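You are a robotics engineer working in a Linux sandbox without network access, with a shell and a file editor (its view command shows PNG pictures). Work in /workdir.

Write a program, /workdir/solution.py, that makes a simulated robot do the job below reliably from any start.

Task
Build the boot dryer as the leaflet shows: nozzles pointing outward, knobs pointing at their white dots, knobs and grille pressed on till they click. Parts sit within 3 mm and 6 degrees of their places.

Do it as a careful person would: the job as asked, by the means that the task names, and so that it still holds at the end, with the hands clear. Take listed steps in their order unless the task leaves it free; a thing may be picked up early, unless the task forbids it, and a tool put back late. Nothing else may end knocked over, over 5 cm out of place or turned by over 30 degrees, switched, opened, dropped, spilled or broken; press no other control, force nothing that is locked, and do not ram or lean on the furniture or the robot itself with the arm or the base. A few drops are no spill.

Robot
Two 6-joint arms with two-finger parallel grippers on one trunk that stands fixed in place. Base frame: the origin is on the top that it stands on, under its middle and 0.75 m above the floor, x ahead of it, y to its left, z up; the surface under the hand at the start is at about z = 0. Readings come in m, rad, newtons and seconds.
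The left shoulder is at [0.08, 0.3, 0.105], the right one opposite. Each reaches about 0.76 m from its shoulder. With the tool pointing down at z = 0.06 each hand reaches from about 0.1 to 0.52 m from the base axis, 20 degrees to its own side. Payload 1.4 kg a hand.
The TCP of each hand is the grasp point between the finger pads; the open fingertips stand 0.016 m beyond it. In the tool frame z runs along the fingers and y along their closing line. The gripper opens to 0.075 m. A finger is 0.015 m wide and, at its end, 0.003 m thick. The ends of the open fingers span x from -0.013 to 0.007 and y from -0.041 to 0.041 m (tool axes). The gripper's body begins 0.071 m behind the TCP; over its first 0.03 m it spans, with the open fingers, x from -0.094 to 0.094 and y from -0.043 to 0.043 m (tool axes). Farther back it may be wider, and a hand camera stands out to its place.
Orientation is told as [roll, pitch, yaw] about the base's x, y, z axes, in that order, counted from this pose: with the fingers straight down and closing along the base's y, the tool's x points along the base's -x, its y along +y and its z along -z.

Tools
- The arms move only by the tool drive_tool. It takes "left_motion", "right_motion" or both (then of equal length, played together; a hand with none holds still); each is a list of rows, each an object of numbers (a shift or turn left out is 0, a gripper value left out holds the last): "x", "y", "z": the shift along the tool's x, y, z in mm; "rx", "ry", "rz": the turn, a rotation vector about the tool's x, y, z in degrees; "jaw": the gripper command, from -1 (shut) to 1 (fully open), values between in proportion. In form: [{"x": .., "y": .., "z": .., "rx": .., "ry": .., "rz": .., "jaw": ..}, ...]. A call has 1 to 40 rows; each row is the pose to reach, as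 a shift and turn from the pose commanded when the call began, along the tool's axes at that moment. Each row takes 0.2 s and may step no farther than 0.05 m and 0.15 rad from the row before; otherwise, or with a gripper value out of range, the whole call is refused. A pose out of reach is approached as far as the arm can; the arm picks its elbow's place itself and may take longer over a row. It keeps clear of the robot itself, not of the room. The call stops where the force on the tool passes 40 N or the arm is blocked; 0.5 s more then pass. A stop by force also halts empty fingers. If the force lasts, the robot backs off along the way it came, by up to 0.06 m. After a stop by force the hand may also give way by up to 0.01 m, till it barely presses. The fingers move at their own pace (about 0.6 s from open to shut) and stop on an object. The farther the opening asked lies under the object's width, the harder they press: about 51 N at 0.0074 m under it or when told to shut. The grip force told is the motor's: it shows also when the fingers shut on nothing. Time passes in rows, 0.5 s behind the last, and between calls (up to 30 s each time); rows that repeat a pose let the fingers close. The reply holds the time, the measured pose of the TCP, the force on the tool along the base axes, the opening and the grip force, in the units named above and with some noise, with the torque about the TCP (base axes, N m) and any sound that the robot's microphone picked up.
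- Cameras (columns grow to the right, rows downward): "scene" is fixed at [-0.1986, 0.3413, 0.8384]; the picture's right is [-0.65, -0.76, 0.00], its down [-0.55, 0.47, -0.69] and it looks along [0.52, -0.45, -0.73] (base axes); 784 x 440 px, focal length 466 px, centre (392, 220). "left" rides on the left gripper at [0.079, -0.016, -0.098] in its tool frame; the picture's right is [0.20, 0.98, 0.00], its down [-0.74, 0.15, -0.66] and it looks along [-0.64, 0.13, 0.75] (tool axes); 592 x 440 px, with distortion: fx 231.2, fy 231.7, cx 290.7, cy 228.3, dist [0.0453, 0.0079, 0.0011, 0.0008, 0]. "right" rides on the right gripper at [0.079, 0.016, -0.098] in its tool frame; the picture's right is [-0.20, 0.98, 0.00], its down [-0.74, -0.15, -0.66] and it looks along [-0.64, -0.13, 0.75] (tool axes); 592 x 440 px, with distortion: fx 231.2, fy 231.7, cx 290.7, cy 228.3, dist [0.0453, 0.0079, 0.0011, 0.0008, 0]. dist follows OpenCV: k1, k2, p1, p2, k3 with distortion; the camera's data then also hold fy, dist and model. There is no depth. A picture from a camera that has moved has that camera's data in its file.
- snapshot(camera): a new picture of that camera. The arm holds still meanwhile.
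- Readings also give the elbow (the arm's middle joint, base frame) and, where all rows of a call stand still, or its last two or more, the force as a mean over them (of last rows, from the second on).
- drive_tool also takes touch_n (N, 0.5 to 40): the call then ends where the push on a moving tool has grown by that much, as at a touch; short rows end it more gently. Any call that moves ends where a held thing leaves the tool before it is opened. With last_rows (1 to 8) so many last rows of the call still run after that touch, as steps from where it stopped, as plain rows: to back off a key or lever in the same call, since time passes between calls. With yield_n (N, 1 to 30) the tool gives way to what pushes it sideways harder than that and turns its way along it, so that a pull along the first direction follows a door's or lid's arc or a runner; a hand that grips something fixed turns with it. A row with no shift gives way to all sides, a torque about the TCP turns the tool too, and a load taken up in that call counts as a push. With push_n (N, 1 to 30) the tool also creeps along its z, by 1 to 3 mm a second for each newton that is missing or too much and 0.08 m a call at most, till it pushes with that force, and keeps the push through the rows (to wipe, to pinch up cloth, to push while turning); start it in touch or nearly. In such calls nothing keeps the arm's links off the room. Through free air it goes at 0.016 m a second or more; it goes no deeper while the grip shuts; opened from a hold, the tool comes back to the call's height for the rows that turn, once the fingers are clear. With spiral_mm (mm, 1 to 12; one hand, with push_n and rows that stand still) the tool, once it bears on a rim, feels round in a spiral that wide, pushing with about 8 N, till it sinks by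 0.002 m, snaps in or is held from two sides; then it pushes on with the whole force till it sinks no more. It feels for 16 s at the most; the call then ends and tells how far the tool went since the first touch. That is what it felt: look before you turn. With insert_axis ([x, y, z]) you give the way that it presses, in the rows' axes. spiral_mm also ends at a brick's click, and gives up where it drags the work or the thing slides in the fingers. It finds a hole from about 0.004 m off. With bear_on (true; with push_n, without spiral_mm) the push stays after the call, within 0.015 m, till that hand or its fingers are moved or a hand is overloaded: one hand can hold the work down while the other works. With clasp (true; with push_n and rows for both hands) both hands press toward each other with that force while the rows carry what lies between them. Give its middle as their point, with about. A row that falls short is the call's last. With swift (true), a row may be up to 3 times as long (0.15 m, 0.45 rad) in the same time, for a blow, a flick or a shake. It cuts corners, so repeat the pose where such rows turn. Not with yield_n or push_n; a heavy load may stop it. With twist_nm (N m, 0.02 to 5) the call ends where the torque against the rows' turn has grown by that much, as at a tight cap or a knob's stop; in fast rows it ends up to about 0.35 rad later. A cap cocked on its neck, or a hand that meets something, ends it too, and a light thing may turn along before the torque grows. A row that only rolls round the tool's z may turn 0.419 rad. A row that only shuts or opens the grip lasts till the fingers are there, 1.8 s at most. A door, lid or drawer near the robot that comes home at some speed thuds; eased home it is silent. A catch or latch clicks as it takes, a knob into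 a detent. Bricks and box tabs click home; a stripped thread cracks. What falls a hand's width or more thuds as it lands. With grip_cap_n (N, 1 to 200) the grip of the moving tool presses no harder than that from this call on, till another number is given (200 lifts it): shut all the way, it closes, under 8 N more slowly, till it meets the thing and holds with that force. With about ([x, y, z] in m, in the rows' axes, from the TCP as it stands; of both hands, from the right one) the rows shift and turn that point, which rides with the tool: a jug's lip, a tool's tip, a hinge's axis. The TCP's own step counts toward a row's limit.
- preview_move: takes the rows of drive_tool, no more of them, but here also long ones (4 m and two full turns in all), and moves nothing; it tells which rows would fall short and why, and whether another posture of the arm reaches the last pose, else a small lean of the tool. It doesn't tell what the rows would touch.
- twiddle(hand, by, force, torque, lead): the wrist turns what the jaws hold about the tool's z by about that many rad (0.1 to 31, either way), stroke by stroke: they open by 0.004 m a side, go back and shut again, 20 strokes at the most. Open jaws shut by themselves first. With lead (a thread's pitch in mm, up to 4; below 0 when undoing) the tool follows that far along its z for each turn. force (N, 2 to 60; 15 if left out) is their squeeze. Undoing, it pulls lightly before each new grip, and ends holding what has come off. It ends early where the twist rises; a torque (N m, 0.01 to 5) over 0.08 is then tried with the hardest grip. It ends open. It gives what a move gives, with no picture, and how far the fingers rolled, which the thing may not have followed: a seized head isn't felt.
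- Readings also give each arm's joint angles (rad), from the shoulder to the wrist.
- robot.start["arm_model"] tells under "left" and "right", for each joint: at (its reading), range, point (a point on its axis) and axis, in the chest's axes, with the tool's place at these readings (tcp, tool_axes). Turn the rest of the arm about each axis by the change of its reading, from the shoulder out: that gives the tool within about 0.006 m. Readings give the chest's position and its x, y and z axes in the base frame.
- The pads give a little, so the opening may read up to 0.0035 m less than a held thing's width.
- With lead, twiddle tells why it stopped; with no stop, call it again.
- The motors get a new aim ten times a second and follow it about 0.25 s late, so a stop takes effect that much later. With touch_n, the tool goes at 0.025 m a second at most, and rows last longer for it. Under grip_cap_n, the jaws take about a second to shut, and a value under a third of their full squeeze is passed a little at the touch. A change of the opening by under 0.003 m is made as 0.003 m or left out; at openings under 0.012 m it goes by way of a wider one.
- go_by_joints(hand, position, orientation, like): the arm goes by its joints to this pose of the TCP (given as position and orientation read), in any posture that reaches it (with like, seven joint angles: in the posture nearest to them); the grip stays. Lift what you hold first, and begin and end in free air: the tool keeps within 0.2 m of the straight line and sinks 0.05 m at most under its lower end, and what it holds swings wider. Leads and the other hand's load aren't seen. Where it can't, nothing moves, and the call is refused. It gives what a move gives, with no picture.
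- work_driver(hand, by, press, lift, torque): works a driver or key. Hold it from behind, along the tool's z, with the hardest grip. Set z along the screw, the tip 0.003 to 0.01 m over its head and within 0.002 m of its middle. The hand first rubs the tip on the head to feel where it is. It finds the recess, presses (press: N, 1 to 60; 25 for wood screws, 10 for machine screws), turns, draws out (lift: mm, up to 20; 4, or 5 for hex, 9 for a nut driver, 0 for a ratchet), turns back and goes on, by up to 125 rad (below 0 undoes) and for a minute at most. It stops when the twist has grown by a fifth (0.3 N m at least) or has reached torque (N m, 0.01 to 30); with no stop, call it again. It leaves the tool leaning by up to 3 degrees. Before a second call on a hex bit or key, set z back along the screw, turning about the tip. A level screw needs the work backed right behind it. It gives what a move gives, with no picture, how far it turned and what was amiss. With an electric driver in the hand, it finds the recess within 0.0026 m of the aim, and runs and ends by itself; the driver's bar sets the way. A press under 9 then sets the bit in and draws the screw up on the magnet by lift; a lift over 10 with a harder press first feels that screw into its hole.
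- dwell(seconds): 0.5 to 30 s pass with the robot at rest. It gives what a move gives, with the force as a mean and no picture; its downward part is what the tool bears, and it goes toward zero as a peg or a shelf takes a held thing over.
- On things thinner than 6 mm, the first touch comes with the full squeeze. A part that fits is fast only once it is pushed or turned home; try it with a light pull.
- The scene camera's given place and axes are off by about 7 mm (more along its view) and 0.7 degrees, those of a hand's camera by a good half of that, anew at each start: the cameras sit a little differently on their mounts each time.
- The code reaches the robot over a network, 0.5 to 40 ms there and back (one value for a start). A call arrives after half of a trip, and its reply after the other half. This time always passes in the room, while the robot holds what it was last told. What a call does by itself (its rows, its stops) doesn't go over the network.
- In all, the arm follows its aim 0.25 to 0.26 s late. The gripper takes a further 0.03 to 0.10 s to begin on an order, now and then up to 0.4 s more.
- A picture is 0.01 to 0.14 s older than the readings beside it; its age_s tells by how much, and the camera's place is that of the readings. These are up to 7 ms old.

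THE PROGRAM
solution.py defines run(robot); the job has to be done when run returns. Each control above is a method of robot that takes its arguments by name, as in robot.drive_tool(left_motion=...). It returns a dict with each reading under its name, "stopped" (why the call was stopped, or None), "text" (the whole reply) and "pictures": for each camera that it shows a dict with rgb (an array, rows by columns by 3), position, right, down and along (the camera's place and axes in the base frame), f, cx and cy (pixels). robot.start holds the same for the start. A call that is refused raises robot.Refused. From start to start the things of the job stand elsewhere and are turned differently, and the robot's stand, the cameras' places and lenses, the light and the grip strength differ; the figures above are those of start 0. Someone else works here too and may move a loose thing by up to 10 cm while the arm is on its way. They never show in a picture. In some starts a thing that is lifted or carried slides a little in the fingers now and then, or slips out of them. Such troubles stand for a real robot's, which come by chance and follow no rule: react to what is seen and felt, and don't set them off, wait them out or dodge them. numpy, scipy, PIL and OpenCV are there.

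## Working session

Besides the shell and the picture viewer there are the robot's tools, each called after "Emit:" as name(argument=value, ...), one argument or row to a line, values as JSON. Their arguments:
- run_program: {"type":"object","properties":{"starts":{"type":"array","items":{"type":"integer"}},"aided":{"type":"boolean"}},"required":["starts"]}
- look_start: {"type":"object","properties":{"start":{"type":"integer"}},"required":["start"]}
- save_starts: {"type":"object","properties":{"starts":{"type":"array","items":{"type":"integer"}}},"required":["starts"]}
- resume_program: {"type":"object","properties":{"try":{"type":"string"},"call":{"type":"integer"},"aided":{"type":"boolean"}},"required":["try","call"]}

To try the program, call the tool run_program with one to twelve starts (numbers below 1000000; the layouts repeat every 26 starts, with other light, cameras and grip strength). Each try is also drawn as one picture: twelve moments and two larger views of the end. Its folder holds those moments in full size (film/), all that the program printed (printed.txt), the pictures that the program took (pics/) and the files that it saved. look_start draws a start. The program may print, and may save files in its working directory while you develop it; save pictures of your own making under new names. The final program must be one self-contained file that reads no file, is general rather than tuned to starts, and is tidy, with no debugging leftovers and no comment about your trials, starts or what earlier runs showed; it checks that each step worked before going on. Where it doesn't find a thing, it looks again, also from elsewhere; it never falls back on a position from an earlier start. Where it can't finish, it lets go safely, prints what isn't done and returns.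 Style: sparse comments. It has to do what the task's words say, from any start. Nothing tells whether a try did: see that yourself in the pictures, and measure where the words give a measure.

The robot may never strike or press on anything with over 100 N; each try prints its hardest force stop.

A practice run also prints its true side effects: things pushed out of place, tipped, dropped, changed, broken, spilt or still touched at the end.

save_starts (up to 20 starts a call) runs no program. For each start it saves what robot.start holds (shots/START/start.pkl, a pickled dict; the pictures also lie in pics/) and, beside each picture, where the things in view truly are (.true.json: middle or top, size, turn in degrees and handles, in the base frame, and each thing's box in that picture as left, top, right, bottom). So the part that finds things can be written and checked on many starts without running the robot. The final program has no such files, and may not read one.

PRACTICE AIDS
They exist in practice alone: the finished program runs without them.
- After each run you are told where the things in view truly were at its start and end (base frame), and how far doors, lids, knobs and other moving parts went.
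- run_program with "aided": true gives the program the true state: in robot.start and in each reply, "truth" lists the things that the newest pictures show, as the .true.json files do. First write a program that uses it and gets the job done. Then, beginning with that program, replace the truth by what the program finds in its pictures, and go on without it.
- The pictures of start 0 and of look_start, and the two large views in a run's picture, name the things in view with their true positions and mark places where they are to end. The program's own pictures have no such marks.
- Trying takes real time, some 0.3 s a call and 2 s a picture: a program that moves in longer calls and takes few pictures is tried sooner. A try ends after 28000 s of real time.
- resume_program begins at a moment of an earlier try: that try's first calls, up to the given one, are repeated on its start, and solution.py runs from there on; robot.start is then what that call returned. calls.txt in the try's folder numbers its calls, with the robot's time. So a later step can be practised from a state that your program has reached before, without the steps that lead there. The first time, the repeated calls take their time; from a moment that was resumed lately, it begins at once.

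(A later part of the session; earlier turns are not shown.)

```bash
cd /workdir; cat src/90_builder.py
```

```text
# ---------------------------------------------------------------- building

def upright(pose, point):
    """A pose set straight about one of its points."""
    x, y, z = apply(pose, point[None])[0]
    return standing(x, y, heading(pose), z) @ shift(-point)


class Builder(Surveyor):
    def measure_held(self, view, move):
        """Finds how the part lies in the fingers, where it may have slid or swung round the pinch."""
        mount, kind, pad = self.calibration.mount(move.hand), move.part.kind, shift(move.hold.pad)

        def near(held, play):
            A = adjoint(inv(held) @ pad)
            spread = A @ np.diag(np.square(play)) @ A.T * MM ** 2 + spread_of(0, 0, 0.03)
            return search_fit(kind.shape, view, inv(mount) @ held, spread, self.rng)

        wide = [6, 0.6, 6, 10, 120, 10]
        still, moved = near(move.gripped, [1.2, 0.6, 1.2, 8, 20, 8]), near(move.gripped, wide)
        if max(still.share, moved.share) < 0.4:
            swung = pad @ turn(1, np.array([-4, -3, -2, -1, 1, 2, 3, 4]) * 0.3) @ inv(pad) @ move.gripped
            others = [near(held, wide) for held in [*swung, *kind.spun(move.gripped)[1:]]]
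            moved = max([moved] + [found for found in others if found.share > 0.5], key=lambda found: found.score)
        best = moved if moved.score > still.score + 0.08 * still.count else still
        if best.share > (0.3 if best is still else 0.4):
            move.held = kind.like(move.held, mount @ best.pose)
            move.gripped = move.held if best is moved else move.gripped

    def approach(self, arm, move):
        """Brings the open fingers round the part; tells whether the plan still holds for what is seen."""
        part, hold, planned = move.part, move.hold, move.part.pose
        level = self.leaves_level(move, planned @ move.grip)
        lookout = overlook(planned @ move.grip, level)
        self.go(arm, arm.joints(lookout), hold.parting if part.place else hold.opening)
        for close in (False, True):
            view = self.look(arm.hand)
            if part.place:
                self.sight(view, self.in_the_way(view))
                pose = self.measure(view, part, spread_of([0.0012, 0.0012, 0.002], 0.005, 0.008))
                part.pose = upright(part.pose if pose is None else pose, hold.point)
            else:
                angle = 0.02 if close else 0.04 if lean(part.pose) < 0.05 else 0.12
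                spread = on_table(part.pose, 0.002 if close else 0.005, angle)
                pose = self.measure(view, part, spread, any_yaw=not close)
                if pose is None and not self.hidden(view, part):
                    self.mirages.append(part)
                    self.lose(part, part.pose[:3, 3])
                    arm.line_to(lookout)
                    return False
                part.pose = part.pose if pose is None else pose
            tool = part.pose @ move.grip
            if not close:
                self.review(view, part)
                if self.lost_at is not None or norm(to_twist(inv(planned) @ part.pose)[3:]) > 12 * DEG:
                    return False
                if self.room_at(move, tool, part.place, [level]) < -0.001:
                    return False
                if not arm.allows(*(backed_off(tool, by, level) for by in (0.03, 0.01, -0.005))):
                    raise Failed('the hand would come too near the robot')
                arm.line_to(backed_off(tool, 0.037, level))
        arm.line_to(backed_off(tool, 0.019, level))
        arm.settle(backed_off(tool, 0.017, level), hold.pad, 0.0015, 2)
        arm.line_to(backed_off(tool, 0.002, level), 0.008)
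        arm.settle(tool, hold.pad, 0.001, 3)
        if norm(arm.miss(tool, hold.pad)) > 0.004:
            arm.adrift = True
            arm.withdraw(level)
            raise Failed(f'the fingers did not get round the {part.kind.name}')
        return True

    def grasp(self, arm, move):
        part, hold = move.part, move.hold
        move.held = inv(arm.tool) @ part.pose @ hold.rock
        move.held[1, 3] -= apply(move.held, hold.point[None])[0, 1]
        move.gripped = move.held
        arm.jaws(0)
        if not -0.005 < arm.gap - hold.width < 0.003 or arm.gap < 0.002:
            self.let_go(arm, move)
            self.lose(part, part.pose[:3, 3])
            raise Failed(f'the grip on the {part.kind.name} missed')

    def look_held(self, arm, move):
        self.feel(arm, move.part)
        view = self.look(arm.hand)
        self.measure_held(view, move)
        move.part.pose = arm.tool @ move.held
        return view

    def let_go(self, arm, move):
        move.part.pose, move.held = arm.tool @ move.held, None
        level = self.leaves_level(move, arm.tool)
        arm.jaws(move.hold.parting)
        arm.withdraw(level)

    def footing(self, move):
        """The tool pose that sets a part down, leaning or a little high if the hand needs that to clear the table."""
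        leans = np.array([0, 2, -2, 4, -4, 6, -6, 9, -9]) * DEG
        tools = move.target @ inv(move.held) @ turn(1, leans)
        low = apply(np.r_[[move.target], tools @ move.held], move.part.kind.shape.corners)[..., 2].min(1)
        tools = raised(tools, (low[0] - low[1:])[:, None])
        fall = (0.001 - lowest(tools, hand_balls(move.hand, move.hold.opening))).clip(0)
        tools = raised(tools, fall[:, None])
        room = self.rate_on_table(move.hand, move.hold, tools, fall < 0.015, move.part)
        if room.max() < -0.003:
            raise Failed(f'there is no room to set the {move.part.kind.name} down')
        return tools[np.argmax(room.clip(None, 0.001) - fall - 0.015 * np.abs(leans))]

    def put_down(self, arm, move):
        part = move.part
        self.go(arm, arm.joints(raised(move.target, 0.04) @ inv(move.held)), None, part, move.held)
        self.look_held(arm, move)
        tool, middle = self.footing(move), apply(move.held, part.kind.shape.middle[None])[0]
        arm.line_to(raised(tool, 0.004))
        arm.settle(raised(tool, 0.002), middle, 0.002, 2)
        self.feel(arm, part)
        arm.press(middle, 4)
        self.let_go(arm, move)
        part.pose = move.target
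        view = self.look(arm.hand)
        pose = self.measure(view, part, on_table(move.target, 0.004, 0.06))
        if pose is not None:
            part.pose = pose
        elif not self.hidden(view, part):
            self.lose(part, move.target[:3, 3])

    def put_away(self, arm, move, origin):
        """Sets down a part that could not be brought where it was meant to go: back, or on a free spot."""
        spots = np.r_[[origin], self.free_spots(move.part, 1500)]
        for _ in range(3):
            room = self.rate_on_table(arm.hand, move.hold, spots @ inv(move.held), True, move.part)
            best = np.argmax(room.clip(None, 0.012) - 0.005 * norm(spots[:, :3, 3] - origin[:3, 3]))
            move.target = spots[best] if room[best] > 0 else origin
            spots = np.r_[[origin], spots[norm(spots[:, :3, 3] - move.target[:3, 3]) > 0.05]]
            with suppress(Failed):
                self.put_down(arm, move)
            if move.held is None or move.part not in self.parts:
                return
        arm.line_to(raised(arm.tool, -(arm.tool @ move.held)[2, 3]), touch_n=12)
        self.let_go(arm, move)
        self.lose(move.part, move.part.pose[:3, 3])

    def goal(self, view, move):
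        """The part's seat, as this picture shows the dryer and the stack that it goes on."""
        below = move.place.below
        self.sight(view, self.in_the_way(view))
        goal = self.calibration.dryer @ move.target
        if below and below.kind in (TUBE, EXTENSION):
            pose = self.measure(view, below.part, spread_of([0.0012, 0.0012, 0.001], 0.006, 0.001))
            if pose is not None:
                goal[:3, 3] = apply(pose, (move.place.seat - below.seat) * MM * Z[None])[0]
        return goal

    def line_up(self, arm, move):
        """Holds the part straight over its place; gives the tool's pose at which it would be seated."""
        place, goal = move.place, self.calibration.dryer @ move.target
        for _ in range(3):
            arm.line_to(raised(goal, place.depth + 0.01) @ inv(move.held))
            goal = self.goal(self.look_held(arm, move), move)
            off = to_twist(inv(move.part.pose) @ goal)
            if norm(off[:2]) < 0.004 and norm(off[3:]) < 3 * DEG:
                break
            if self.room_at(move, goal @ inv(move.held), place) < -0.003:
                raise Failed(f'the {place.kind.name} has shifted too far in the fingers')
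        return goal @ inv(move.held)

    def enter(self, arm, move, seated):
        """Lowers the part a little way on to its place; gives the tool's pose for its seat, or None where it sticks."""
        depth, foot = move.place.depth, move.held[:3, 3]

        def stuck():
            return -arm.miss(seated, foot)[2] > depth - 0.003

        arm.line_to(raised(seated, depth + 0.005), 0.006)
        arm.settle(raised(seated, depth + 0.004), foot, 0.0008, 2)
        arm.settle(raised(seated, depth + 0.0025), foot, 0.0005, 4)
        arm.line_to(raised(seated, max(depth - 0.007, 0)), 0.003)
        if stuck():
            arm.press(foot, 8)
        if stuck():
            arm.feel_round()
            seated = shift(arm.miss(seated, foot) * [-1, -1, 0]) @ seated
        self.feel(arm, move.part)
        return None if stuck() else seated

    def push_home(self, arm, move, seated):
        """Presses the part on to its seat; tells whether it clicked or, if it makes no click, got there."""
        foot, kind = move.held[:3, 3], move.part.kind
        arm.line_to(seated, 0.005)
        for force in (15, 25, 34) if kind.clicks else (5, 15):
            arm.press(foot, force)
            self.feel(arm, move.part)
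            if arm.clicked if kind.clicks else arm.miss(seated, foot)[2] > (-0.002 if force < 10 else -0.004):
                return True
        return False

    def put_on(self, arm, move):
        place, part = move.place, move.part
        self.retarget(move)
        seated = self.calibration.dryer @ move.target @ inv(move.held)
        self.go(arm, arm.joints(raised(seated, place.depth + 0.016)), None, part, move.held)
        if not arm.allows(raised(seated, 0.02), raised(seated, -0.028 if part.kind.clicks else -0.008)):
            raise Failed('the hand would come too near the robot')
        arm.clicked = False
        for farther in (0, 0, 0.003, -0.003):
            seated = self.line_up(arm, move)
            view_line = unit((seated @ move.held - seated @ MOUNT[arm.hand])[:3, 3] * [1, 1, 0])
            entered = self.enter(arm, move, shift(farther * view_line) @ seated)
            if entered is not None and self.push_home(arm, move, entered):
                part.place, place.part = place, part
                return
            arm.line_to(raised(arm.tool, seated[2, 3] + place.depth + 0.014 - arm.tool[2, 3]), 0.006)
        raise Failed(f'the {part.kind.name} does not go on')

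    def turn_on_seat(self, arm, move):
        """Turns a seated part about its own axis to the yaw wanted, and presses it home again."""
        goal = standing(*move.part.pose[:2, 3], heading(self.calibration.dryer @ move.target), move.place.seat * MM)
        for _ in range(3):
            off = wrap(heading(goal) - heading(arm.tool @ move.held))
            if abs(off) < DEG:
                break
            for angle in np.linspace(-off, 0, 2 + int(abs(off) / 0.3))[1:]:
                arm.line_to(goal @ turn(2, angle) @ inv(move.held), 0.008)
            before = move.held
            self.look_held(arm, move)
            move.held = before @ turn(2, heading(inv(before) @ move.held))
        arm.clicked = True
        self.push_home(arm, move, goal @ inv(move.held))

    def inspect(self, place, view=None):
        """Measures how a part sits on its place, from a better side where this picture won't do."""
        part, views = place.part, self.views_of(place.part)
        for view in itertools.islice(itertools.chain([view] if view else [], views), 3):
            self.sight(view, self.in_the_way(view))
            pose = self.measure(view, part, SEATED, any_yaw=part.kind.swivels, least=0.45)
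            if pose is not None:
                part.pose = pose
                break
        else:
            if view and self.colour_share(view, part, part.kind.colour) < 0.2 and not self.hidden(view, part):
                self.lose(part, part.pose[:3, 3])
                raise Failed(f'the {part.kind.name} has come off')
        off = to_twist(inv(self.calibration.dryer @ place.pose()) @ part.pose)
        yaw = wrap(heading(part.pose) - heading(self.calibration.dryer) - place.yaw, 2 * np.pi / part.kind.turns)
        place.sound = off[2] < 0.003 and (part.kind.turns > 1 or abs(yaw) < 3 * DEG)
        place.done = place.sound or place.tries > (6 if part.kind.swivels else 2)

    def carry(self, move):
        arm, part, origin = self.arms[move.hand], move.part, move.part.pose
        blamed = origin @ move.grip
        try:
            self.make_way(arm)
            if not self.approach(arm, move):
                return
            self.grasp(arm, move)
            if part.place:
                self.turn_on_seat(arm, move)
            else:
                origin, lifted = part.pose, raised(arm.tool, 0.04)
                arm.line_to(lifted if arm.allows(lifted) else backed_off(arm.tool, 0.04))
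                self.look_held(arm, move)
                if not move.place:
                    return self.put_down(arm, move)
                blamed = self.calibration.dryer @ move.target @ move.grip
                self.put_on(arm, move)
        except Failed:
            self.banned[arm.hand].append(blamed)
            if move.held is not None and part.place:
                self.let_go(arm, move)
            elif move.held is not None and part in self.parts:
                self.put_away(arm, move, origin)
            raise
        self.let_go(arm, move)
        part.pose = self.calibration.dryer @ move.target
        move.place.tries += 1
        self.inspect(move.place, None if part.kind.swivels else self.look(arm.hand))

    def advance(self, places):
        """Does one thing toward filling these places."""
        self.watch()
        if self.lost_at is not None:
            self.search()
        move = self.choose(places)
        if move:
            return self.carry(move)
        place = places[0]
        place.setbacks += 1
        if place.setbacks > 3:
            raise Stuck(f'no {place.kind.name} is to be had')
        for part in [part for part in self.parts if part.kind is place.kind and not part.place]:
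            self.lose(part, part.pose[:3, 3])
        self.search()

    def build(self):
        self.prepare()
        self.search()
        problem, checked = 'it takes too many tries', False
        for _ in range(90):
            places = next(filter(None, ([place for place in step if not place.done] for step in self.steps)), None)
            if checked and not places:
                return
            try:
                if places:
                    self.advance(places)
                else:
                    checked = True
                    for place in self.steps[-2] + self.steps[-1]:
                        self.inspect(place)
            except Failed as failure:
                problem = failure
        raise Stuck(problem)


def run(robot):
    builder = Builder(robot)
    try:
        builder.build()
    except (Failed, Stuck) as failure:
        print('Stopped because', failure)
    for arm in builder.arms.values():
        with suppress(Failed):
            builder.park(arm)
    left = [place.kind.name for place in itertools.chain(*builder.steps) if not place.sound]
    if left:
        print('Not properly fitted:', ', '.join(left))
```

```bash
cd /workdir; cat src/70_finding.py src/80_survey.py
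```

```text
# ---------------------------------------------------------------- finding things

CELL = 0.005
FLOOR = grid(np.arange(-0.1, 0.9, CELL), np.arange(-1, 0.9, CELL), [0.0])[:, :, 0]


def worth(colour):
    """What each label tells about a point being inside a thing of this colour."""
    table = np.zeros(len(LABEL), np.float32)
    table[[LABEL['wood'], LABEL[colour]]] = -2, 1
    return table


def table_bounds(views):
    """The lowest and the highest corner of the table top."""
    wood = np.any([view.lookup(view.labels, FLOOR, LABEL['unseen']) == LABEL['wood'] for view in views], 0)
    cells = FLOOR[cv2.morphologyEx(wood.astype(np.uint8), cv2.MORPH_OPEN, np.ones((7, 7))) > 0]
    if len(cells) < 2000:
        raise Failed('the table is not in sight')
    low, high = np.percentile(cells, [0.1, 99.9], 0)
    return np.array([low, np.maximum(high, SHOULDER['left'][:3, 3] * Y + 0.05 * Y)])


def likeliest(views, colour, points, places, bias=0):
    """Of many places (x, y, yaw) of a big thing, the one where its points show its colour best."""
    poses = shift(places * [1, 1, 0]) @ turn(2, places[:, 2])
    points = apply(poses, points)
    score = sum(worth(colour)[view.lookup(view.labels, points, LABEL['unseen'])].mean(1) for view in views)
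    return poses[np.argmax(score / len(views) + bias)]


def dryer_by_colour(view, guess, doubt):
    steps = np.linspace(-1, 1, 31) * min(3 * doubt, 0.25)
    places = grid(steps, steps, np.arange(-5, 6) * min(7 * DEG, doubt)).reshape(-1, 3)
    deck = grid(np.linspace(-110, 110, 6), np.linspace(-125, 125, 6), [DECK]).reshape(-1, 3) * MM
    bias = -0.03 * (norm(places[:, :2]) / doubt) ** 2
    return likeliest([view], 'black', deck, places + [*guess[:2, 3], heading(guess)], bias)


def find_leaflet(views, dryer):
    """The leaflet stands at the front of the bright patch behind the dryer where no wood shows."""
    x, y = dryer[:2, 3]
    places = grid(x + np.arange(0.1, 0.36, 0.008), y + np.arange(-0.25, 0.25, 0.01), np.arange(-2, 3) * 4 * DEG)
    places = places.reshape(-1, 3)
    face = apply(LEAFLET.blocks[0][0], grid([-1], np.linspace(-0.97, 0.97, 11), [-0.97, -0.8, -0.5]).reshape(-1, 3)
                 * LEAFLET.blocks[0][1])
    pose = likeliest(views, 'white', face, places, -2 * places[:, 0])
    sights = [(view, inv(view.pose), [(DRYER, inv(view.pose) @ dryer)]) for view in views]
    return fit(LEAFLET, pose, spread_of([0.015, 0.015, 0.001], 0.003, 0.05), sights, (14, 10, 6, 4, 3))


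class Evidence:
    """For each colour, how well the pictures agree that a point over the table is in an unknown thing."""

    LEVEL = 0.01

    def __init__(self, views, bounds, known):
        """known lists the shape, the pose and the colours of things that are accounted for."""
        self.low = bounds[0] + [0, 0, self.LEVEL / 2]
        axes = [np.arange(a, b, CELL) for a, b in zip(*bounds[:, :2])] + [np.arange(self.low[2], 0.1, self.LEVEL)]
        self.points = grid(*axes)
        self.votes = np.zeros((len(LABEL),) + self.points.shape[:3], np.float32)
        for view in views:
            labels = view.labels.copy()
            for shape, pose, colours in known:
                outline = np.zeros_like(labels)
                view.paint(outline, shape, inv(view.pose) @ pose, 1)
                outline = cv2.dilate(outline, np.ones((5, 5), np.uint8)) > 0
                labels[outline & np.isin(labels, [LABEL[colour] for colour in colours])] = LABEL['unseen']
            weight = 1 / (0.5 + (norm(self.points[:, :, :1] - view.pose[:3, 3]) / 0.35) ** 2)
            seen = view.lookup(labels, self.points, LABEL['unseen'])
            for label, votes in enumerate(self.votes[:-1]):
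                votes += weight * (seen == label)

    def peaks(self, kind, rest, count, allowed):
        """The best few poses for a part in a rest on the allowed cells: its colour within it and free air round it."""
        total = self.votes.sum(0) + 0.3
        coloured = np.tensordot(worth(kind.colour), self.votes, 1) / total
        empty = np.minimum((4 * self.votes[LABEL['wood']] + 0.3) / total - 1, 0)
        nx, ny, nz = total.shape
        poses = turn(2, kind.yaws(rest)) @ rest
        scores = np.zeros((len(poses), nx, ny), np.float32)
        for volume, probes in ((coloured, kind.inside), (empty, kind.around)):
            volume = np.pad(volume, ((24, 24), (24, 24), (0, 0)), 'edge')
            for score, pose in zip(scores, poses):
                cells = np.rint(apply(pose, probes) / [CELL, CELL, self.LEVEL] + [24, 24, -0.5]).astype(int)
                cells = cells[(cells[:, 2] >= 0) & (cells[:, 2] < nz)]
                for i, j, k in cells:
                    score += volume[i:i + nx, j:j + ny, k] / len(cells)
        floor, found = self.points[:, :, 0], []
        best = np.where(allowed, scores.max(0), -3)
        for _ in range(count):
            i, j = np.unravel_index(best.argmax(), best.shape)
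            found.append((best[i, j], shift(floor[i, j] * [1, 1, 0]) @ poses[scores[:, i, j].argmax()]))
            best[norm(floor - floor[i, j]) < 0.035] = -3
        return found


def shown_share(view, shape, T, blockers):
    """The share of a shape's edges that nothing hides and that lie in the picture."""
    eye = inv(T)[:3, 3]
    points, _, _, shown = shape.edges(eye)
    return len(visible_edges(view, shape, T, blockers)[0]) / (1 + (~shape.hides(eye, points[shown])).sum())


def confirm(shape, poses, views, others):
    """The best of some poses, fitted to the pictures that show it largest, and the share of edges that match."""
    middle, sights = apply(poses[0], shape.middle[None]), []
    for view in sorted(views, key=lambda view: norm(middle[0] - view.pose[:3, 3]) / view.focal[0]):
        if len(sights) < 4 and view.lookup(view.free, middle, 0)[0]:
            blockers = [(other, inv(view.pose) @ there) for other, there in others]
            if shown_share(view, shape, inv(view.pose) @ poses[0], blockers) > 0.35:
                sights.append((view, inv(view.pose), blockers))
    if not sights:
        return poses[0], 0
    if lean(poses[0]) > 0.3:
        poses = [poses[0], *leanings(shape, poses[0], sights)]
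    trials = [[fit(shape, pose, on_table(pose, 0.004, 0.15), [sight], (6, 4, 3, 2)) for sight in sights] for pose in poses]
    fits = max(trials, key=lambda fits: sum(found.score for found in fits))
    twist = np.average([to_twist(inv(fits[0].pose) @ found.pose) for found in fits], 0,
                       [found.hits * found.share ** 2 + 1e-6 for found in fits])
    return fits[0].pose @ from_twist(twist), np.mean(sorted(found.share for found in fits)[-2:])


def leanings(shape, pose, sights):
    """Ways in which a part may lie, flat or propped up, as the pictures suggest."""
    middle, rng = shift(apply(pose, shape.middle[None])[0]), np.random.default_rng(0)
    ground = apply(pose, shape.corners)[:, 2].min()
    for way, (view, back, blockers) in itertools.product([0 * X, *circle(4)], sights[:2]):
        start = middle @ from_twist(np.r_[0, 0, 0, 0.45 * way]) @ inv(middle) @ pose
        start = raised(start, ground - apply(start, shape.corners)[:, 2].min())
        found = view.pose @ search_fit(shape, view, back @ start, on_table(start, 0.005, 0.2), rng, blockers).pose
        ray = (middle - view.pose)[:3, 3]
        found = shift(ray / ray[2] * (ground - apply(found, shape.corners)[:, 2].min())) @ found
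        yield fit(shape, found, on_table(found, 0.005, 0.2), sights).pose


def on_table(pose, position, yaw):
    """The spread of a thing that may have slid and turned; unless it stands on the table, it may lean too."""
    height, tilt = (0.0012, 0.003) if lean(pose) < 0.05 and pose[2, 3] < 0.01 else (0.5 * position, yaw)
    A = adjoint(inv(pose) @ shift(apply(pose, 0.03 * Z[None])[0]))
    return A @ spread_of([position, position, height], tilt, yaw) @ A.T


# ---------------------------------------------------------------- looking round

SEATED = spread_of([0.0012, 0.0012, 0.002], 0.005, 0.08)
DECK_CORNERS = np.array([(108, 123, DECK), (-108, 123, DECK), (-108, -123, DECK), (108, -123, DECK)]) * MM


class Surveyor(Planner):
    """Moves the arms through free space and keeps the picture of the room up to date."""

    def __init__(self, robot):
        calibration = Calibration()
        super().__init__(calibration, {hand: Arm(robot, hand, calibration) for hand in SHOULDER})
        self.robot = robot
        self.views, self.latest, self.mirages, self.lost_at = [], {}, [], None

    def go(self, arm, goal, gap=None, part=None, held=None):
        """Takes the hand through free air to a posture."""
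        if np.isnan(goal).any():
            raise Failed('a pose is out of reach')
        for _ in range(2):
            for via in self.space(arm.hand, max(arm.gap, gap or 0), part, held).route(arm.q, goal):
                stopped = arm.follow([via])
                if part:
                    self.feel(arm, part)
                if stopped or np.abs(arm.q - via).max() > 0.04:
                    arm.adrift = True
                    break
            else:
                if gap and abs(gap - arm.gap) > 0.002:
                    arm.jaws(gap)
                return
        raise Failed('the arm was held up')

    def feel(self, arm, part):
        """Makes sure that a part is still between the fingers."""
        if arm.gap < 0.002:
            self.lose(part, arm.tool[:3, 3])
            raise Failed(f'the {part.kind.name} slipped out of the fingers')

    def lose(self, part, near):
        self.parts.remove(part)
        self.lost_at = near * [1, 1, 0]
        if part.place:
            part.place.part, part.place.sound, part.place.done = None, False, False

    def park(self, arm):
        if np.abs(arm.q - PARKED).max() > 0.05:
            self.go(arm, PARKED)

    def make_way(self, arm):
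        for other in self.arms.values():
            if other is not arm:
                self.park(other)

    def look(self, camera):
        view = View(camera, self.robot.snapshot(camera=camera)['pictures'][camera])
        if camera in self.arms:
            arm, T = self.arms[camera], inv(self.calibration.mount(camera))
            view.q, view.way = solve_joints(SHOULDER[camera], view.read @ inv(MOUNT[camera])), arm.way.copy()
            view.paint(view.free, PALM, T, 0)
            for side, finger in FINGERS.items():
                view.paint(view.free, finger, T @ shift(side * arm.gap / 2 * Y), 0)
            view.free = cv2.erode(view.free, np.ones((7, 7) if camera in self.latest else (25, 25), np.uint8))
        view.pose = self.calibration.camera(view)[0]
        for other in self.arms.values():
            if other.hand != camera:
                view.blot(*self.bulk(other.hand, other.q))
        self.latest[camera] = view
        return view

    def in_the_way(self, view, *without):
        things = [(part.kind.shape, part.pose) for part in self.parts if part not in without]
        if view.camera in self.arms:
            things += [(FOOT_PLATE, self.calibration.root(view.camera)),
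                       (UPPER_ARM, self.calibration.frames(view.camera, view.q)[1])]
        return [(shape, inv(view.pose) @ pose) for shape, pose in things]

    def sight(self, view, blockers=()):
        """Fits the dryer to a picture and learns from it; tells whether it was there."""
        calibration = self.calibration
        T, J, jitter = calibration.expect(view, calibration.dryer, True)
        spread = J @ calibration.cov @ J.T + jitter
        doubt = np.sqrt(spread.diagonal()[:3].max())
        guesses = [(T, spread)]
        if doubt > (0.03 if view.camera == 'scene' else 0.012):
            dark = inv(view.pose) @ dryer_by_colour(view, calibration.dryer, doubt)
            guesses = [(dark, spread_of([0.01, 0.01, 0.015], 0.04, 0.06))] + guesses * int(doubt < 0.04)
        best = max((search_fit(DRYER, view, *guess, self.rng, blockers) for guess in guesses), key=lambda f: f.score)
        if best.share < 0.45 and best.count >= 100:
            wider = search_fit(DRYER, view, T, spread + spread_of(0.012, 0.035, 0.035), self.rng, blockers)
            best = wider if wider.share > max(0.45, best.share + 0.1) else best
        if best.share < 0.38 or best.count < 100:
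            return False
        before = calibration.dryer
        calibration.add(view, best.pose, best.information)
        view.pose = calibration.camera(view)[0]
        for part in self.parts:
            if part.place:
                part.pose = calibration.dryer @ inv(before) @ part.pose
        return True

    def measure(self, view, part, spread, any_yaw=False, least=0.3):
        """A part's pose as a picture shows it, or None."""
        shape, back = part.kind.shape, inv(view.pose)
        blockers = self.in_the_way(view, part) + [(DRYER, back @ self.calibration.dryer)]
        found = search_fit(shape, view, back @ part.pose, spread, self.rng, blockers)
        for T in part.kind.spun(found.pose)[1:] if any_yaw else ():
            other = fit(shape, T, 4 * spread, [(view, np.eye(4), blockers)], (6, 4, 3, 2, 2))
            found = other if other.score > found.score + 0.05 * found.count else found
        seen = Part(part.kind, part.kind.like(part.pose, view.pose @ found.pose))
        return seen.pose if found.share > least and found.count > 12 and self.colour_share(view, seen) < 0.4 else None

    @staticmethod
    def colour_share(view, part, colour='wood'):
        return np.mean(view.lookup(view.labels, apply(part.pose, part.kind.inside), LABEL['unseen']) == LABEL[colour])

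    def hidden(self, view, part):
        return shown_share(view, part.kind.shape, inv(view.pose) @ part.pose, self.in_the_way(view, part)) < 0.5

    def review(self, view, target):
        """Brings the loose parts round a target up to date, and notes any that have gone."""
        for part in [part for part in self.parts if not part.place and part is not target]:
            if norm((part.pose - view.pose)[:3, 3]) < 0.45 and not self.hidden(view, part):
                if self.colour_share(view, part) > 0.9:
                    self.lose(part, part.pose[:3, 3])
                elif norm((part.pose - target.pose)[:3, 3]) < 0.13:
                    pose = self.measure(view, part, on_table(part.pose, 0.003, 0.03))
                    part.pose = part.pose if pose is None else pose

    def watch(self):
        """Checks by the scene camera whether bare table now shows where a loose part or the dryer stood."""
        views = self.latest['scene'], self.look('scene')
        for part in [part for part in self.parts if not part.place]:
            if self.colour_share(views[0], part) < 0.6 and self.colour_share(views[1], part) > 0.9:
                self.lose(part, part.pose[:3, 3])
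        rim = apply(self.calibration.dryer, between(DECK_CORNERS, np.roll(DECK_CORNERS, 1, 0), 12).reshape(-1, 3))
        before, now = (np.sum(view.lookup(view.labels, rim, LABEL['unseen']) == LABEL['wood']) for view in views)
        if now > before + 5:
            self.calibration.loosen(0.05)
            if not self.sight(views[1]):
                for arm in self.arms.values():
                    self.park(arm)
                self.sight(self.look('scene'))

    def views_of(self, part):
        """Takes pictures of a seated part from the sides that tell the most about its pose."""
        shape, options, n = part.kind.shape, [], 1500
        middle = apply(part.pose, shape.middle[None])[0]
        for hand, arm in self.arms.items():
            view = copy.copy(self.latest[hand])
            yaws, tilts = self.rng.uniform(-2, 2, n), self.rng.uniform(0, 80 * DEG, n)
            aside = self.rng.uniform([-0.12, -0.06, 0.04], [0.0, 0.06, 0.14], (n, 3))
            places = (pointing(middle, yaws, tilts) @ shift(-aside))[:, :3, 3]
            for q in self.lookouts(arm, places, yaws, tilts)[:40]:
                view.pose, view.q = self.calibration.tool(hand, q) @ MOUNT[hand], q
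                T = inv(view.pose) @ part.pose
                points, normals, _, _ = visible_edges(view, shape, T, self.in_the_way(view, part))
                rows = (np.c_[normals, np.cross(points, normals)] * view.focal[0] / points[:, 2:]) @ adjoint(T)
                doubt = np.linalg.inv(rows.T @ rows + np.linalg.inv(4 * SEATED)).diagonal()
                parked = np.abs(arm.q - PARKED).max() < 0.05
                options.append(((doubt[5] * (part.kind.turns < 36) + 400 * doubt[2]) * (1 + parked), arm, q, view.pose))
        while options:
            _, arm, q, pose = min(options, key=lambda option: option[0])
            options = [option for option in options if norm((option[3] - pose)[:3, 3]) > 0.06]
            with suppress(Failed):
                self.make_way(arm)
                self.go(arm, q, OPEN)
                yield self.look(arm.hand)

    def lookouts(self, arm, places, yaws, tilts):
        """The postures with good room among those that point the fingers like this."""
        q = arm.joints(pointing(places, yaws, tilts))
        q = q[joint_room(arm.hand, q) > 0.06]
        return q[self.space(arm.hand, OPEN).clearance(q) > 0.024]

    def calibrate(self, arm, count=8):
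        """Looks at the dryer from the postures that teach the most about the arm."""
        calibration, n = self.calibration, 2500
        self.make_way(arm)
        seen = 0
        for attempt in range(2 * count):
            centre = calibration.dryer[:3, 3]
            places = centre + self.rng.uniform([-0.2, -0.25, 0.135], [0.06, 0.25, 0.26], (n, 3))
            toward = centre + 0.08 * X - places
            yaws = np.arctan2(toward[:, 1], toward[:, 0]) + self.rng.uniform(-0.6, 0.6, n)
            q = self.lookouts(arm, places, yaws, self.rng.uniform(0, 40 * DEG, n))
            x, y, depth = (inv(calibration.tool(arm.hand, q) @ MOUNT[arm.hand]) @ [*centre[:2], 0.05, 1]).T[:3]
            good = (np.abs(x / depth) < 0.5) & (np.abs(y / depth + 0.275) < 0.275)
            if not good.any():
                break
            gain = (depth - 2 * np.abs(x) + self.rng.normal(0, 0.03 * attempt, len(x)))[good]
            if seen:
                gain = [calibration.doubt(arm.hand, posture) for posture in q[good][:120]]
            self.go(arm, q[good][np.argmax(gain)], OPEN)
            arm.take(self.robot.dwell(seconds=0.5))
            view = self.look(arm.hand)
            if self.sight(view):
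                self.views.append(view)
                self.guard_leaflet()
                seen += 1
                if seen == count:
                    return
        if seen < count - 3:
            raise Failed('the dryer is not in sight')

    def guard_leaflet(self):
        """Until the leaflet is found, keeps clear of wherever it might stand."""
        if self.leaflet is None:
            behind = standing(self.calibration.dryer[0, 3] + 0.15, 0) @ turn(1, 20 * DEG)
            T, half, corner = slab([0, -0.6, 0], [0.3, 0.6, 0.31])
            self.room['leaflet'] = [(behind @ T, half, corner)]

    def fence(self, views):
        """Walls rise behind and to the right of the table; other things stand beyond its left edge."""
        self.bounds = (_, right, _), (back, left, _) = table_bounds(views)
        self.room['walls'] = [slab([-1, -2, 0], [2, right, 1]), slab([back, -2, 0], [2, 2, 1]),
                              slab([0.1, left + 0.03, 0], [2, 2, 0.27])]

    def prepare(self):
        self.fence([View('scene', self.robot.start['pictures']['scene'])])
        self.room['unknown'] = [slab([-1, -1, 0], [1, 1, 0.1])]
        self.guard_leaflet()
        for arm in self.arms.values():
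            arm.follow([arm.q - [0, 0.25, 0, 0, 0, 0]])
        for arm in self.arms.values():
            self.park(arm)
        for hand in ('right', 'left'):
            self.calibrate(self.arms[hand])
        self.park(self.arms['left'])
        scene = self.look('scene')
        if self.sight(scene):
            self.views.append(scene)
        for view in self.views:
            view.pose = self.calibration.camera(view)[0]
        found = find_leaflet(self.views, self.calibration.dryer)
        if found.share > 0.15:
            self.leaflet = found.pose
            self.room['leaflet'] = LEAFLET.blocks_at(found.pose)

    def coverage(self, view, pose, cells):
        """How well a camera at this pose would show each cell."""
        view = copy.copy(view)
        view.pose, eye = pose, pose[:3, 3]
        away = norm(cells - eye)
        shown = view.lookup(view.free, cells, 0) * np.clip(1.7 - away / 0.35, 0.3 * (eye[2] > 0.5), 1) * eye[2] / away
        for shape, T in [(DRYER, self.calibration.dryer)] + [(LEAFLET, self.leaflet)] * (self.leaflet is not None):
            back = inv(T)
            shown[shown > 0] *= ~shape.hides(apply(back, eye[None])[0], apply(back, cells[shown > 0]))
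        return shown

    def look_round(self, count, near=None, doubtful=()):
        """Adds the pictures that show most of what the others don't: near a point, or of doubtful cells."""
        cells = FLOOR[::4, ::4].reshape(-1, 3)
        cells = cells[((cells > self.bounds[0]) & (cells < self.bounds[1]))[:, :2].all(1) & (distance(STAND, cells) > 0.02)]
        need = np.clip(0.7 + 8 * cells[:, 0], 0.1, 1) if near is None else 0.01 + np.exp(-(norm(cells - near) / 0.15) ** 2)
        for view in self.views:
            need *= 1 - 0.7 * self.coverage(view, view.pose, cells + 0.008 * Z)
        if len(doubtful):
            cells, need = np.r_[cells, doubtful[::12]], np.r_[need, np.full(len(doubtful[::12]), need.max() / 2)]
        cells = cells + 0.008 * Z
        options, n = [], 1200
        for hand, arm in self.arms.items():
            swing = self.rng.uniform(-2.3, 2.3, n)
            places = SHOULDER[hand][:3, 3] + self.rng.uniform(0.15, 0.5, (n, 1)) * turn(2, swing)[:, :3, 0]
            places[:, 2] = self.rng.uniform(0.14, 0.26, n)
            for q in self.lookouts(arm, places, swing + self.rng.uniform(-1.5, 1.5, n), self.rng.uniform(-0.3, 0.4, n))[:120]:
                pose = self.calibration.tool(hand, q) @ self.calibration.mount(hand)
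                options.append((hand, q, self.coverage(self.latest[hand], pose, cells)))
        chosen = []
        for _ in range(min(count, len(options))):
            chosen.append(options.pop(np.argmax([shown @ need for _, _, shown in options])))
            need *= 1 - 0.7 * chosen[-1][2]
        for hand, q, _ in sorted(chosen, key=lambda option: (option[0], option[1][0])):
            try:
                self.make_way(self.arms[hand])
                self.go(self.arms[hand], q, OPEN)
            except Failed:
                continue
            self.views.append(self.look(hand))

    def missing(self):
        kinds = [place.kind for step in self.steps for place in step]
        for part in self.parts:
            kinds.remove(part.kind)
        return kinds

    def detect(self, fallen=False):
        """Adds the missing parts that the pictures show; gives the cells that they leave in doubt."""
        dryer = self.calibration.dryer
        known = [(DRYER, dryer, ['black'])] + [(part.kind.shape, part.pose, [part.kind.colour]) for part in self.parts]
        blocks = DRYER.blocks_at(dryer) + self.room['walls'] + [(T, half + 0.016, corner) for T, half, corner in STAND]
        if self.leaflet is not None:
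            known.append((LEAFLET, self.leaflet, ['white', 'black']))
            T, half, corner = slab([0, -0.2, 0], [0.4, 0.2, 1])
            blocks.append((self.leaflet @ T, half, corner))
        evidence, others = Evidence(self.views, self.bounds, known), [thing[:2] for thing in known]
        floor = evidence.points[:, :, 0] * [1, 1, 0]
        levels = {0: distance(blocks, floor) > 0.012, DECK * MM: distance(DRYER.blocks_at(dryer), floor + 0.02 * Z) < 0}
        missing, offers = self.missing(), []
        for kind in dict.fromkeys(missing):
            for level, rest in itertools.islice(itertools.product(levels, kind.rests), None if fallen else 1):
                for score, pose in evidence.peaks(kind, raised(rest, level), missing.count(kind) + 2, levels[level]):
                    if score > 0.05:
                        pose, share = confirm(kind.shape, [pose], self.views, others)
                        offers.append((score + 2 * share - 0.3 * self.refuted(kind, pose), Part(kind, pose)))
        for place in self.open_places() if fallen else ():
            if place.kind in missing and not place.part and (not place.below or place.below.part):
                seat = dryer @ place.pose()
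                poses = [seat, raised(seat, 0.8 * place.depth)]
                pose, share = confirm(place.kind.shape, np.concatenate([*map(place.kind.spun, poses)]), self.views, others)
                offers.append((3.5 * share * (share > 0.5), Part(place.kind, pose, place)))
        for merit, part in sorted(offers, key=lambda offer: -offer[0]):
            taken = [block for other in self.parts if not (part.place and other.place) for block in other.blocks]
            if merit > 0.9 and part.kind in self.missing() and distance(taken, apply(part.pose, part.kind.inside)).min() > 0:
                if part.kind.turns < 36 and lean(part.pose) < 0.3:
                    part.pose = confirm(part.kind.shape, part.kind.spun(part.pose), self.views, others)[0]
                elif part.kind.turns == 36 and lean(part.pose) > 0.3:
                    part.pose = part.pose @ turn(2, np.arctan2(-part.pose[2, 1], -part.pose[2, 0]))
                self.parts.append(part)
                if part.place:
                    part.place.part = part
        blocks += [block for part in self.parts for block in part.blocks]
        return floor[(evidence.votes[LABEL['wood'], :, :, 0] < 0.1) & (distance(blocks, floor) > 0.015)]

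    def refuted(self, kind, pose):
        """How often a close look has failed to show such a part like this."""
        return sum(other.kind is kind and norm(to_twist(inv(other.pose) @ pose) / np.repeat([0.02, 0.5], 3)) < 1
                   for other in self.mirages)

    def search(self):
        """Looks until all parts are found, keeping the hands above any that aren't."""
        near, self.lost_at = self.lost_at, None
        self.room['unknown'] = [slab([-1, -1, 0], [1, 1, 0.1])]
        try:
            self.look_round(*((10,) if near is None else (3, near)))
            for part in [part for part in self.parts if near is not None and norm(part.pose[:3, 3] - near) < 0.3]:
                others = [(other.kind.shape, other.pose) for other in self.parts if other is not part]
                others.append((DRYER, self.calibration.dryer))
                if not part.place and 0 < confirm(part.kind.shape, [part.pose], self.views, others)[1] < 0.25:
                    self.parts.remove(part)
            for attempt in range(5):
                doubtful = self.detect(near is not None or attempt > 2)
                if not self.missing() or attempt == 4:
                    break
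                self.look_round(3, near if attempt < 1 else None, doubtful)
        finally:
            self.views = []
            del self.room['unknown']
```

```bash
cd /workdir; cat dev/t63.py; cat dev/debug.py; cat dev/load.py; cat dev/sub.py
```

```text
from load import *
from t14 import simulate
import os
Ls=sorted(int(f[:-4]) for f in os.listdir('layouts'))
for L in (Ls[int(sys.argv[1][1]):: 2] if sys.argv[1][0]=='h' else map(int,sys.argv[1:])):
    r,parts=pickle.load(open(f'layouts/{L}.pkl','rb')); s,d=restore(r,parts); simulate(s,str(L))
import sys; sys.path.insert(0,'/workdir/dev')
import core, pickle, time, traceback, re, os
from core import *
np.set_printoptions(precision=1,suppress=True,linewidth=170)
INITIAL=[]; STATES=[]; LOG=[]; MOVES=[]; T0=time.time(); OUT=[]; S=[]; EVENTS=[]
def mm(T): return (to_twist(T)/np.repeat([MM,DEG],3)).round(1)
def now(): return max(a.reply['t'] for a in S[0].arms.values()) if S else 0
def say(*a):
    OUT.append(' '.join(str(x) for x in a))
    with open('debug.txt','a') as f: f.write(OUT[-1]+'\n')
def event(x): EVENTS.append(f'{now():.0f}:{x}'); say('!!',EVENTS[-1])
def hook(cls,name,after=None,before=None):
    raw=cls.__dict__[name] if isinstance(cls,type) else None
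    f=getattr(cls,name)
    def g(*a,**k):
        if before: before(*a,**k)
        r=f(*a,**k)
        if after: after(r,*a,**k)
        return r
    setattr(cls,name,staticmethod(g) if isinstance(raw,staticmethod) else g)
LAST={'fits':[]}
hook(core,'fit',lambda r,shape,*a,**k: LAST['fits'].append(r))
hook(Surveyor,'__init__',lambda r,s,*a: S.append(s))
def _look(v,s,camera):
    v.n=len(LOG); v.notes=[]; os.makedirs('v',exist_ok=True); cv2.imwrite(f'v/{v.n}.png',np.dstack([v.rgb,v.free*255]),[cv2.IMWRITE_PNG_COMPRESSION,1])
    LOG.append(dict(camera=camera,focal=v.focal,centre=v.centre,dist=v.dist,read=v.read,pose=v.pose,q=v.q,way=v.way,gap=s.arms[camera].gap if camera in s.arms else 0,mount=s.calibration.mount(camera) if camera in s.arms else None,notes=v.notes,t=now(),used=False))
hook(Surveyor,'look',_look)
def best(): return max(LAST['fits'],key=lambda f:f.score)
def _sight0(s,v,*a,**k): LAST['fits']=[]; LAST['T']=inv(v.pose)@s.calibration.dryer
def _sight(r,s,v,*a,**k):
    if not LAST['fits']: return
    f=best(); say('    sight',v.n,v.camera,r,mm(inv(LAST['T'])@f.pose),round(f.share,2),f.count); v.notes.append(('dryer',f.pose,'sight',f.share))
hook(Surveyor,'sight',_sight,_sight0)
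def _m0(s,v,part,*a,**k): LAST['fits']=[]; LAST['P']=part.pose
def _m(r,s,v,part,*a,**k):
    f=best(); who=sys._getframe(2).f_code.co_name
    say('    measure',v.n,who,part.kind.name,'NONE' if r is None else mm(inv(LAST['P'])@r),round(f.share,2),f.count); v.notes.append((part.kind.name,f.pose if r is None else inv(v.pose)@r,who,f.share))
    if r is None and who!='review': event(f'unseen {part.kind.name} in {who} #{v.n}')
hook(Surveyor,'measure',_m,_m0)
def _h0(s,v,m,*a,**k): LAST['fits']=[]; LAST['H']=m.held
def _h(r,s,v,m,*a,**k):
    f=best(); r=f.share>0.3; d=mm(inv(LAST['H'])@m.held); say('    held',v.n,r,d,round(f.share,2),f.count); v.notes.append((m.part.kind.name,inv(LOG[v.n]['mount'])@m.held,'held',f.share))
    if not r or norm(d[:3])>3 or norm(d[3:5])>4: event(f'held {m.part.kind.name} #{v.n} {r} {d}')
hook(Builder,'measure_held',_h,_h0)
def _drive(r,arm,poses,gap=None,**o):
    p=arm.reply; MOVES.append(dict(hand=arm.hand,t=p['t'],q=arm.q.copy(),aim=poses[-1],way=arm.way.copy(),F=p[arm.hand+'_wrist_force'],M=p[arm.hand+'_ft_torque'],n=len(poses),gap=arm.gap,o=o,adrift=arm.adrift,stopped=p['stopped'],who=sys._getframe(3).f_code.co_name,tool=arm.tool))
    if p['stopped']: event('STOP '+p['stopped'].split(':',1)[-1][:40])
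    elif r: event('GUARD '+sys._getframe(5).f_code.co_name)
    extra=[l[:200] for l in p['text'].split('\n') if 'out of reach' in l or not re.match(r'(t|left|right|chest|stops so)[^:]*:',l)]
    if extra and extra!=LAST.get('extra'): say('      text',extra)
    LAST['extra']=extra
hook(Arm,'drive',_drive)
hook(Arm,'settle',lambda r,arm,tool,point,*a,**k: say('      settle',r,arm.miss(tool,point)*1000,mm(inv(tool)@arm.tool)[3:]))
def _p0(arm,point,force): LAST['pt']=apply(arm.tool,point[None])[0]
hook(Arm,'press',lambda r,arm,point,force: say('      press',force,(apply(arm.tool,point[None])[0]-LAST['pt'])*1000,'z',round(apply(arm.tool,point[None])[0,2]*1000,1),'F',MOVES[-2]['F'],arm.clicked),_p0)
def _carry0(s,m):
    say(f"{now():.0f}s CARRY {m.part.kind.name} {m.hand} {'reseat' if m.part.place else 'place' if m.place else 'relay'} from {(m.part.pose[:2,3]*1000).round()} to {(m.target[:2,3]*1000).round()} yaw {heading(m.target)/DEG:.0f} tilt {np.sign(-m.grip[2,0])*(180-lean(m.grip)/DEG):.0f} w {m.hold.width*1000:.0f} score {m.score*1000:.0f} keep {s.keep_off*1000:.0f} wall {time.time()-T0:.0f}")
hook(Builder,'carry',None,_carry0)
hook(Builder,'approach',lambda r,s,arm,m: None if r else event('replan '+m.part.kind.name))
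hook(Builder,'grasp',lambda r,s,arm,m: say('    grasp gap',round((arm.gap-m.hold.width)*1000,1),'force',arm.reply[arm.hand+'_finger_force']))
def _enter(r,s,arm,m,seated):
    say('    enter',r is not None,'miss',arm.miss(seated,m.held[:3,3])*1000)
    if r is None: event('jam '+m.part.kind.name[:4])
hook(Builder,'enter',_enter)
hook(Arm,'feel_round',lambda r,arm: event('spiral '+str(((arm.tool[:3,3]-LAST['sp'])*1000).round().astype(int))),lambda arm: LAST.update(sp=arm.tool[:3,3]))
hook(Surveyor,'search',lambda r,s: INITIAL or INITIAL.extend((p.kind.name,p.pose,False) for p in s.parts))
def _home(r,s,arm,m,seated):
    say('    home',r,'miss',arm.miss(seated,m.held[:3,3])*1000)
    if not r: event('nothome '+m.part.kind.name[:4])
hook(Builder,'push_home',_home)
def off(s,place):
    d=mm(inv(s.calibration.dryer@place.pose())@place.part.pose); d[5]=wrap((heading(place.part.pose)-heading(s.calibration.dryer)-place.yaw)/DEG,360/place.kind.turns) if place.kind.turns<36 else 0
    return d
def _insp(r,s,place,*a):
    say('    inspect',place.kind.name,off(s,place),'sound',place.sound)
    if not place.sound: event(f'off {place.kind.name[:4]} z{off(s,place)[2]:.0f} a{off(s,place)[5]:.0f}')
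hook(Builder,'inspect',_insp)
hook(Calibration,'loosen',lambda *a: event('loosen'))
hook(Surveyor,'lose',lambda r,s,part,near: event('lose '+part.kind.name+' in '+sys._getframe(2).f_code.co_name))
hook(Surveyor,'detect',lambda r,s,*a,**k: say(f'{now():.0f}s detect: missing',[k.name for k in s.missing()],'doubtful',len(r),'views',[v.n for v in s.views],[(p.kind.name,(p.pose[:3,3]*1000).round().tolist(),round(lean(p.pose)/DEG)) for p in s.parts[LAST['n']:]]),lambda s,*a,**k: (LAST.update(n=len(s.parts)),STATES.append(dict(views=[v.n for v in s.views],parts=[(p.kind.name,p.pose,p.place is not None) for p in s.parts],a=a))))
_init=Failed.__init__
def _failed(self,*a): _init(self,*a); event('F '+str(a[0])[-28:]+'@'+sys._getframe(2).f_code.co_name)
Failed.__init__=_failed
import json
CFG=json.load(open('/workdir/dev/config.json')); START=re.findall(r'start(\d+)',os.getcwd()); DROPS=list(CFG.get(START[-1] if START else '',[]))
_plain=Arm.drive; RNG=np.random.default_rng(int(START[-1]) if START else 0)
def _dropping(arm,poses,gap=None,**o):
    f=sys._getframe(3)
    if DROPS and f.f_code.co_name=='go' and f.f_locals.get('part') and f.f_locals['part'].kind.name.startswith(DROPS[0]) and len(poses)>8:
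        DROPS.pop(0); k=int(RNG.integers(4,min(len(poses)-3,22))); rows=arm.rows(poses[:k+3])
        for r in rows[arm.hand+'_motion'][k:]: r['jaw']=float(min(1,2*(arm.gap+0.012)/OPEN-1))
        arm.take(arm.robot.drive_tool(**rows)); arm.aim=poses[k+2]; event(f'DROP at {(arm.tool[:3,3]*1000).round()}'); _plain(arm,[arm.aim]*4,0); return True
    return _plain(arm,poses,gap,**o)
Arm.drive=_dropping
def save(s):
    vs=[dict(e,final=s.calibration.camera(SimpleNamespace(**e))[0]) for e in LOG]
    pickle.dump(dict(views=vs,x=s.calibration.x,cov=s.calibration.cov,leaflet=s.leaflet,bounds=getattr(s,'bounds',None),room=s.room,moves=MOVES,states=STATES,initial=INITIAL,parts=[(p.kind.name,p.pose,p.place is not None) for p in s.parts]),open('log.pkl','wb'))
def main(robot):
    if not START and CFG: DROPS.extend(list(CFG.values())[int(abs(robot.start['left_position'][0]*1e4+robot.start['right_position'][1]*1e4))%len(CFG)])
    say(os.getcwd(),DROPS)
    try: core.run(robot)
    except Exception: say(traceback.format_exc()); print(traceback.format_exc()[-500:])
    s=S[0]; print(len(LOG),'pics',round(time.time()-T0),'s;',len(EVENTS),'events:','|'.join(e for e in EVENTS if ':held' not in e)[:260])
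    print('yaws',[round(float(off(s,p)[5]),1) for st in s.steps for p in st if p.part and p.kind.turns==1])
    save(S[0])
import sys; sys.path.insert(0,'/workdir/dev')
from core import *
import pickle,glob,json
np.set_printoptions(precision=1,suppress=True,linewidth=170)
def mm(T): return (to_twist(T)/np.repeat([MM,DEG],3)).round(1)
KINDS={k.name:k for k in (CEDAR,FILTER,GRILLE,HEAT_KNOB,TIMER_KNOB,CUP,TUBE,EXTENSION,BOOT,SHOE)}
def mk(e,final=True):
    if 'rgb' not in e:
        im=cv2.imread(e['file'],-1); e=dict(e,rgb=im[...,:3].copy(),free=np.packbits(im[...,3]>0))
    R=e['read']; v=View(e['camera'],dict(rgb=e['rgb'],f=e['focal'][0],fy=e['focal'][1],cx=e['centre'][0]+.5,cy=e['centre'][1]+.5,dist=e['dist'],position=R[:3,3],right=R[:3,0],down=R[:3,1],along=R[:3,2]))
    v.pose=e['final' if final else 'pose']; v.free=np.unpackbits(e['free']).reshape(v.free.shape); v.q=e['q']; v.way=e['way']; v.gap=e['gap']; v.mount=e['mount']; v.used=e['used']; v.notes=e.get('notes',[])
    return v
class Lazy:
    def __init__(s,run,meta,final): s.run,s.meta,s.final=run,meta,final
    def __len__(s): return len(s.meta)
    def __getitem__(s,i):
        v=mk(dict(s.meta[i],file=f'/workdir/runs/{s.run}/v/{i}.png'),s.final); v.n=i; return v
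def load(run,final=True):
    d=pickle.load(open(f'/workdir/runs/{run}/log.pkl','rb')); d['meta']=d['views']; d['views']=Lazy(run,d['meta'],final)
    d['dryer']=standing(*d['x'][:3]); return d
def crop(v,shape,T,size=330,label='',draw=True,gamma=0.7,pad=1.25):
    uv=v.pixels(apply(T,shape.corners)); c=(uv.min(0)+uv.max(0))/2; w=max((uv.max(0)-uv.min(0)).max()*pad,40); s=size/w
    if v.camera!='scene': s=-s
    M=np.array([[s,0,size/2-s*c[0]],[0,s,size/2-s*c[1]]])
    im=cv2.warpAffine((255*(v.rgb[...,::-1]/255.)**gamma).astype('u1'),M,(size,size),flags=cv2.INTER_CUBIC)
    if draw:
        e=Edges(v,shape,T,2)
        for p,o,wt in zip(e.uv,e.offset,e.weight):
            q=M@np.r_[p,1]; cv2.circle(im,(int(q[0]*4),int(q[1]*4)),5,(0,255,0) if abs(o)<0.8 and wt>0.3 else (0,0,255),-1,cv2.LINE_AA,2)
    cv2.putText(im,label,(3,14),0,0.45,(0,255,255),1); return im
def sheet(ims,cols,out='/workdir/v/a.png'):
    ims=list(ims)
    while len(ims)%cols: ims.append(ims[0]*0)
    cv2.imwrite(out,np.vstack([np.hstack(ims[i:i+cols]) for i in range(0,len(ims),cols)]))
PAL=np.array([(120,170,200),(0,0,0),(255,255,255),(255,0,0),(0,200,0),(0,140,255),(40,60,130),(0,0,255),(255,0,255),(128,128,128)],'u1')
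def up(v,im): return im[::-1,::-1].copy() if v.camera!='scene' else cv2.resize(im,(592,440))
NAMES={'boot nozzle':BOOT,'shoe nozzle':SHOE,'long air tube':TUBE,'short extension tube':EXTENSION,'drip cup':CUP,'cedar scent block':CEDAR,'dryer air filter':FILTER,'dryer intake grille':GRILLE}
def truth(start):
    out=[]; D=None
    for f in glob.glob(f'/workdir/shots/{start%26}/pics/*true.json'):
        for t in json.load(open(f))['things']:
            x,y=t['centre'][:2]
            if t['name']=='boot dryer base': D=standing(x,y,(t['yaw']+90)*DEG)
            elif t['name'] in NAMES:
                k=NAMES[t['name']]; T=standing(x,y,t['yaw']*DEG)@shift([{SHOE:-0.0105,BOOT:-0.014}.get(k,0),0,0])
                if not any(norm(T[:2,3]-o[1][:2,3])<0.01 for o in out): out.append((k,T))
    return D,out
def runs(pat): return sorted(r.split('/')[-2] for r in glob.glob(f'/workdir/runs/{pat}/log.pkl'))
def startof(r): return int(r.split('start')[1])
def calib(d):
    c=Calibration(); c.x=d['x']; c.cov=d['cov']; return c
def offline(r,cls=None):
    d=load(r); st=pickle.load(open(f'/workdir/shots/{startof(r)%26}/start.pkl','rb'))
    s=(cls or Surveyor)(SimpleNamespace(start=st)); s.calibration.x=d['x']; s.calibration.cov=d['cov']; s.leaflet=d['leaflet']; s.bounds=d['bounds']; s.room=d['room']; s.room.pop('unknown',0)
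    s.views=[v for v in d['views'] if v.used]
    for a in s.arms.values(): a.q=PARKED.copy()
    return s,d
def restore(r,parts=None):
    s,d=offline(r,Builder); s.parts=[]
    for name,P,placed in parts or d['parts']:
        part=Part(KINDS[name],P); s.parts.append(part)
        if placed:
            pl=min((p for st in s.steps for p in st if p.kind is part.kind),key=lambda p:norm((s.calibration.dryer@p.pose()-P)[:3,3])); part.place=pl; pl.part=part; pl.done=True
    return s,d
def todo(s): return next(filter(None,([p for p in st if not p.done] for st in s.steps)),None)
def tell(s,m): return m and f"{m.part.kind.name} {m.hand} {'reseat' if m.part.place else 'place' if m.place else 'relay'} to {(m.target[:2,3]*1000).round()} tilt {np.sign(-m.grip[2,0])*(180-lean(m.grip)/DEG):.0f} hold {m.part.kind.holds.index(m.hold)} score {m.score*1000:.0f} keep {s.keep_off*1000:.0f}"
def sub(f,a,b,n=1):
    f='/workdir/src/'+f if '/' not in f else f
    import glob; f=glob.glob(f+'*')[0]
    s=open(f).read(); assert s.count(a)>=1,(f,a); assert n==0 or s.count(a)==n,(f,a,s.count(a)); open(f,'w').write(s.replace(a,b))
```

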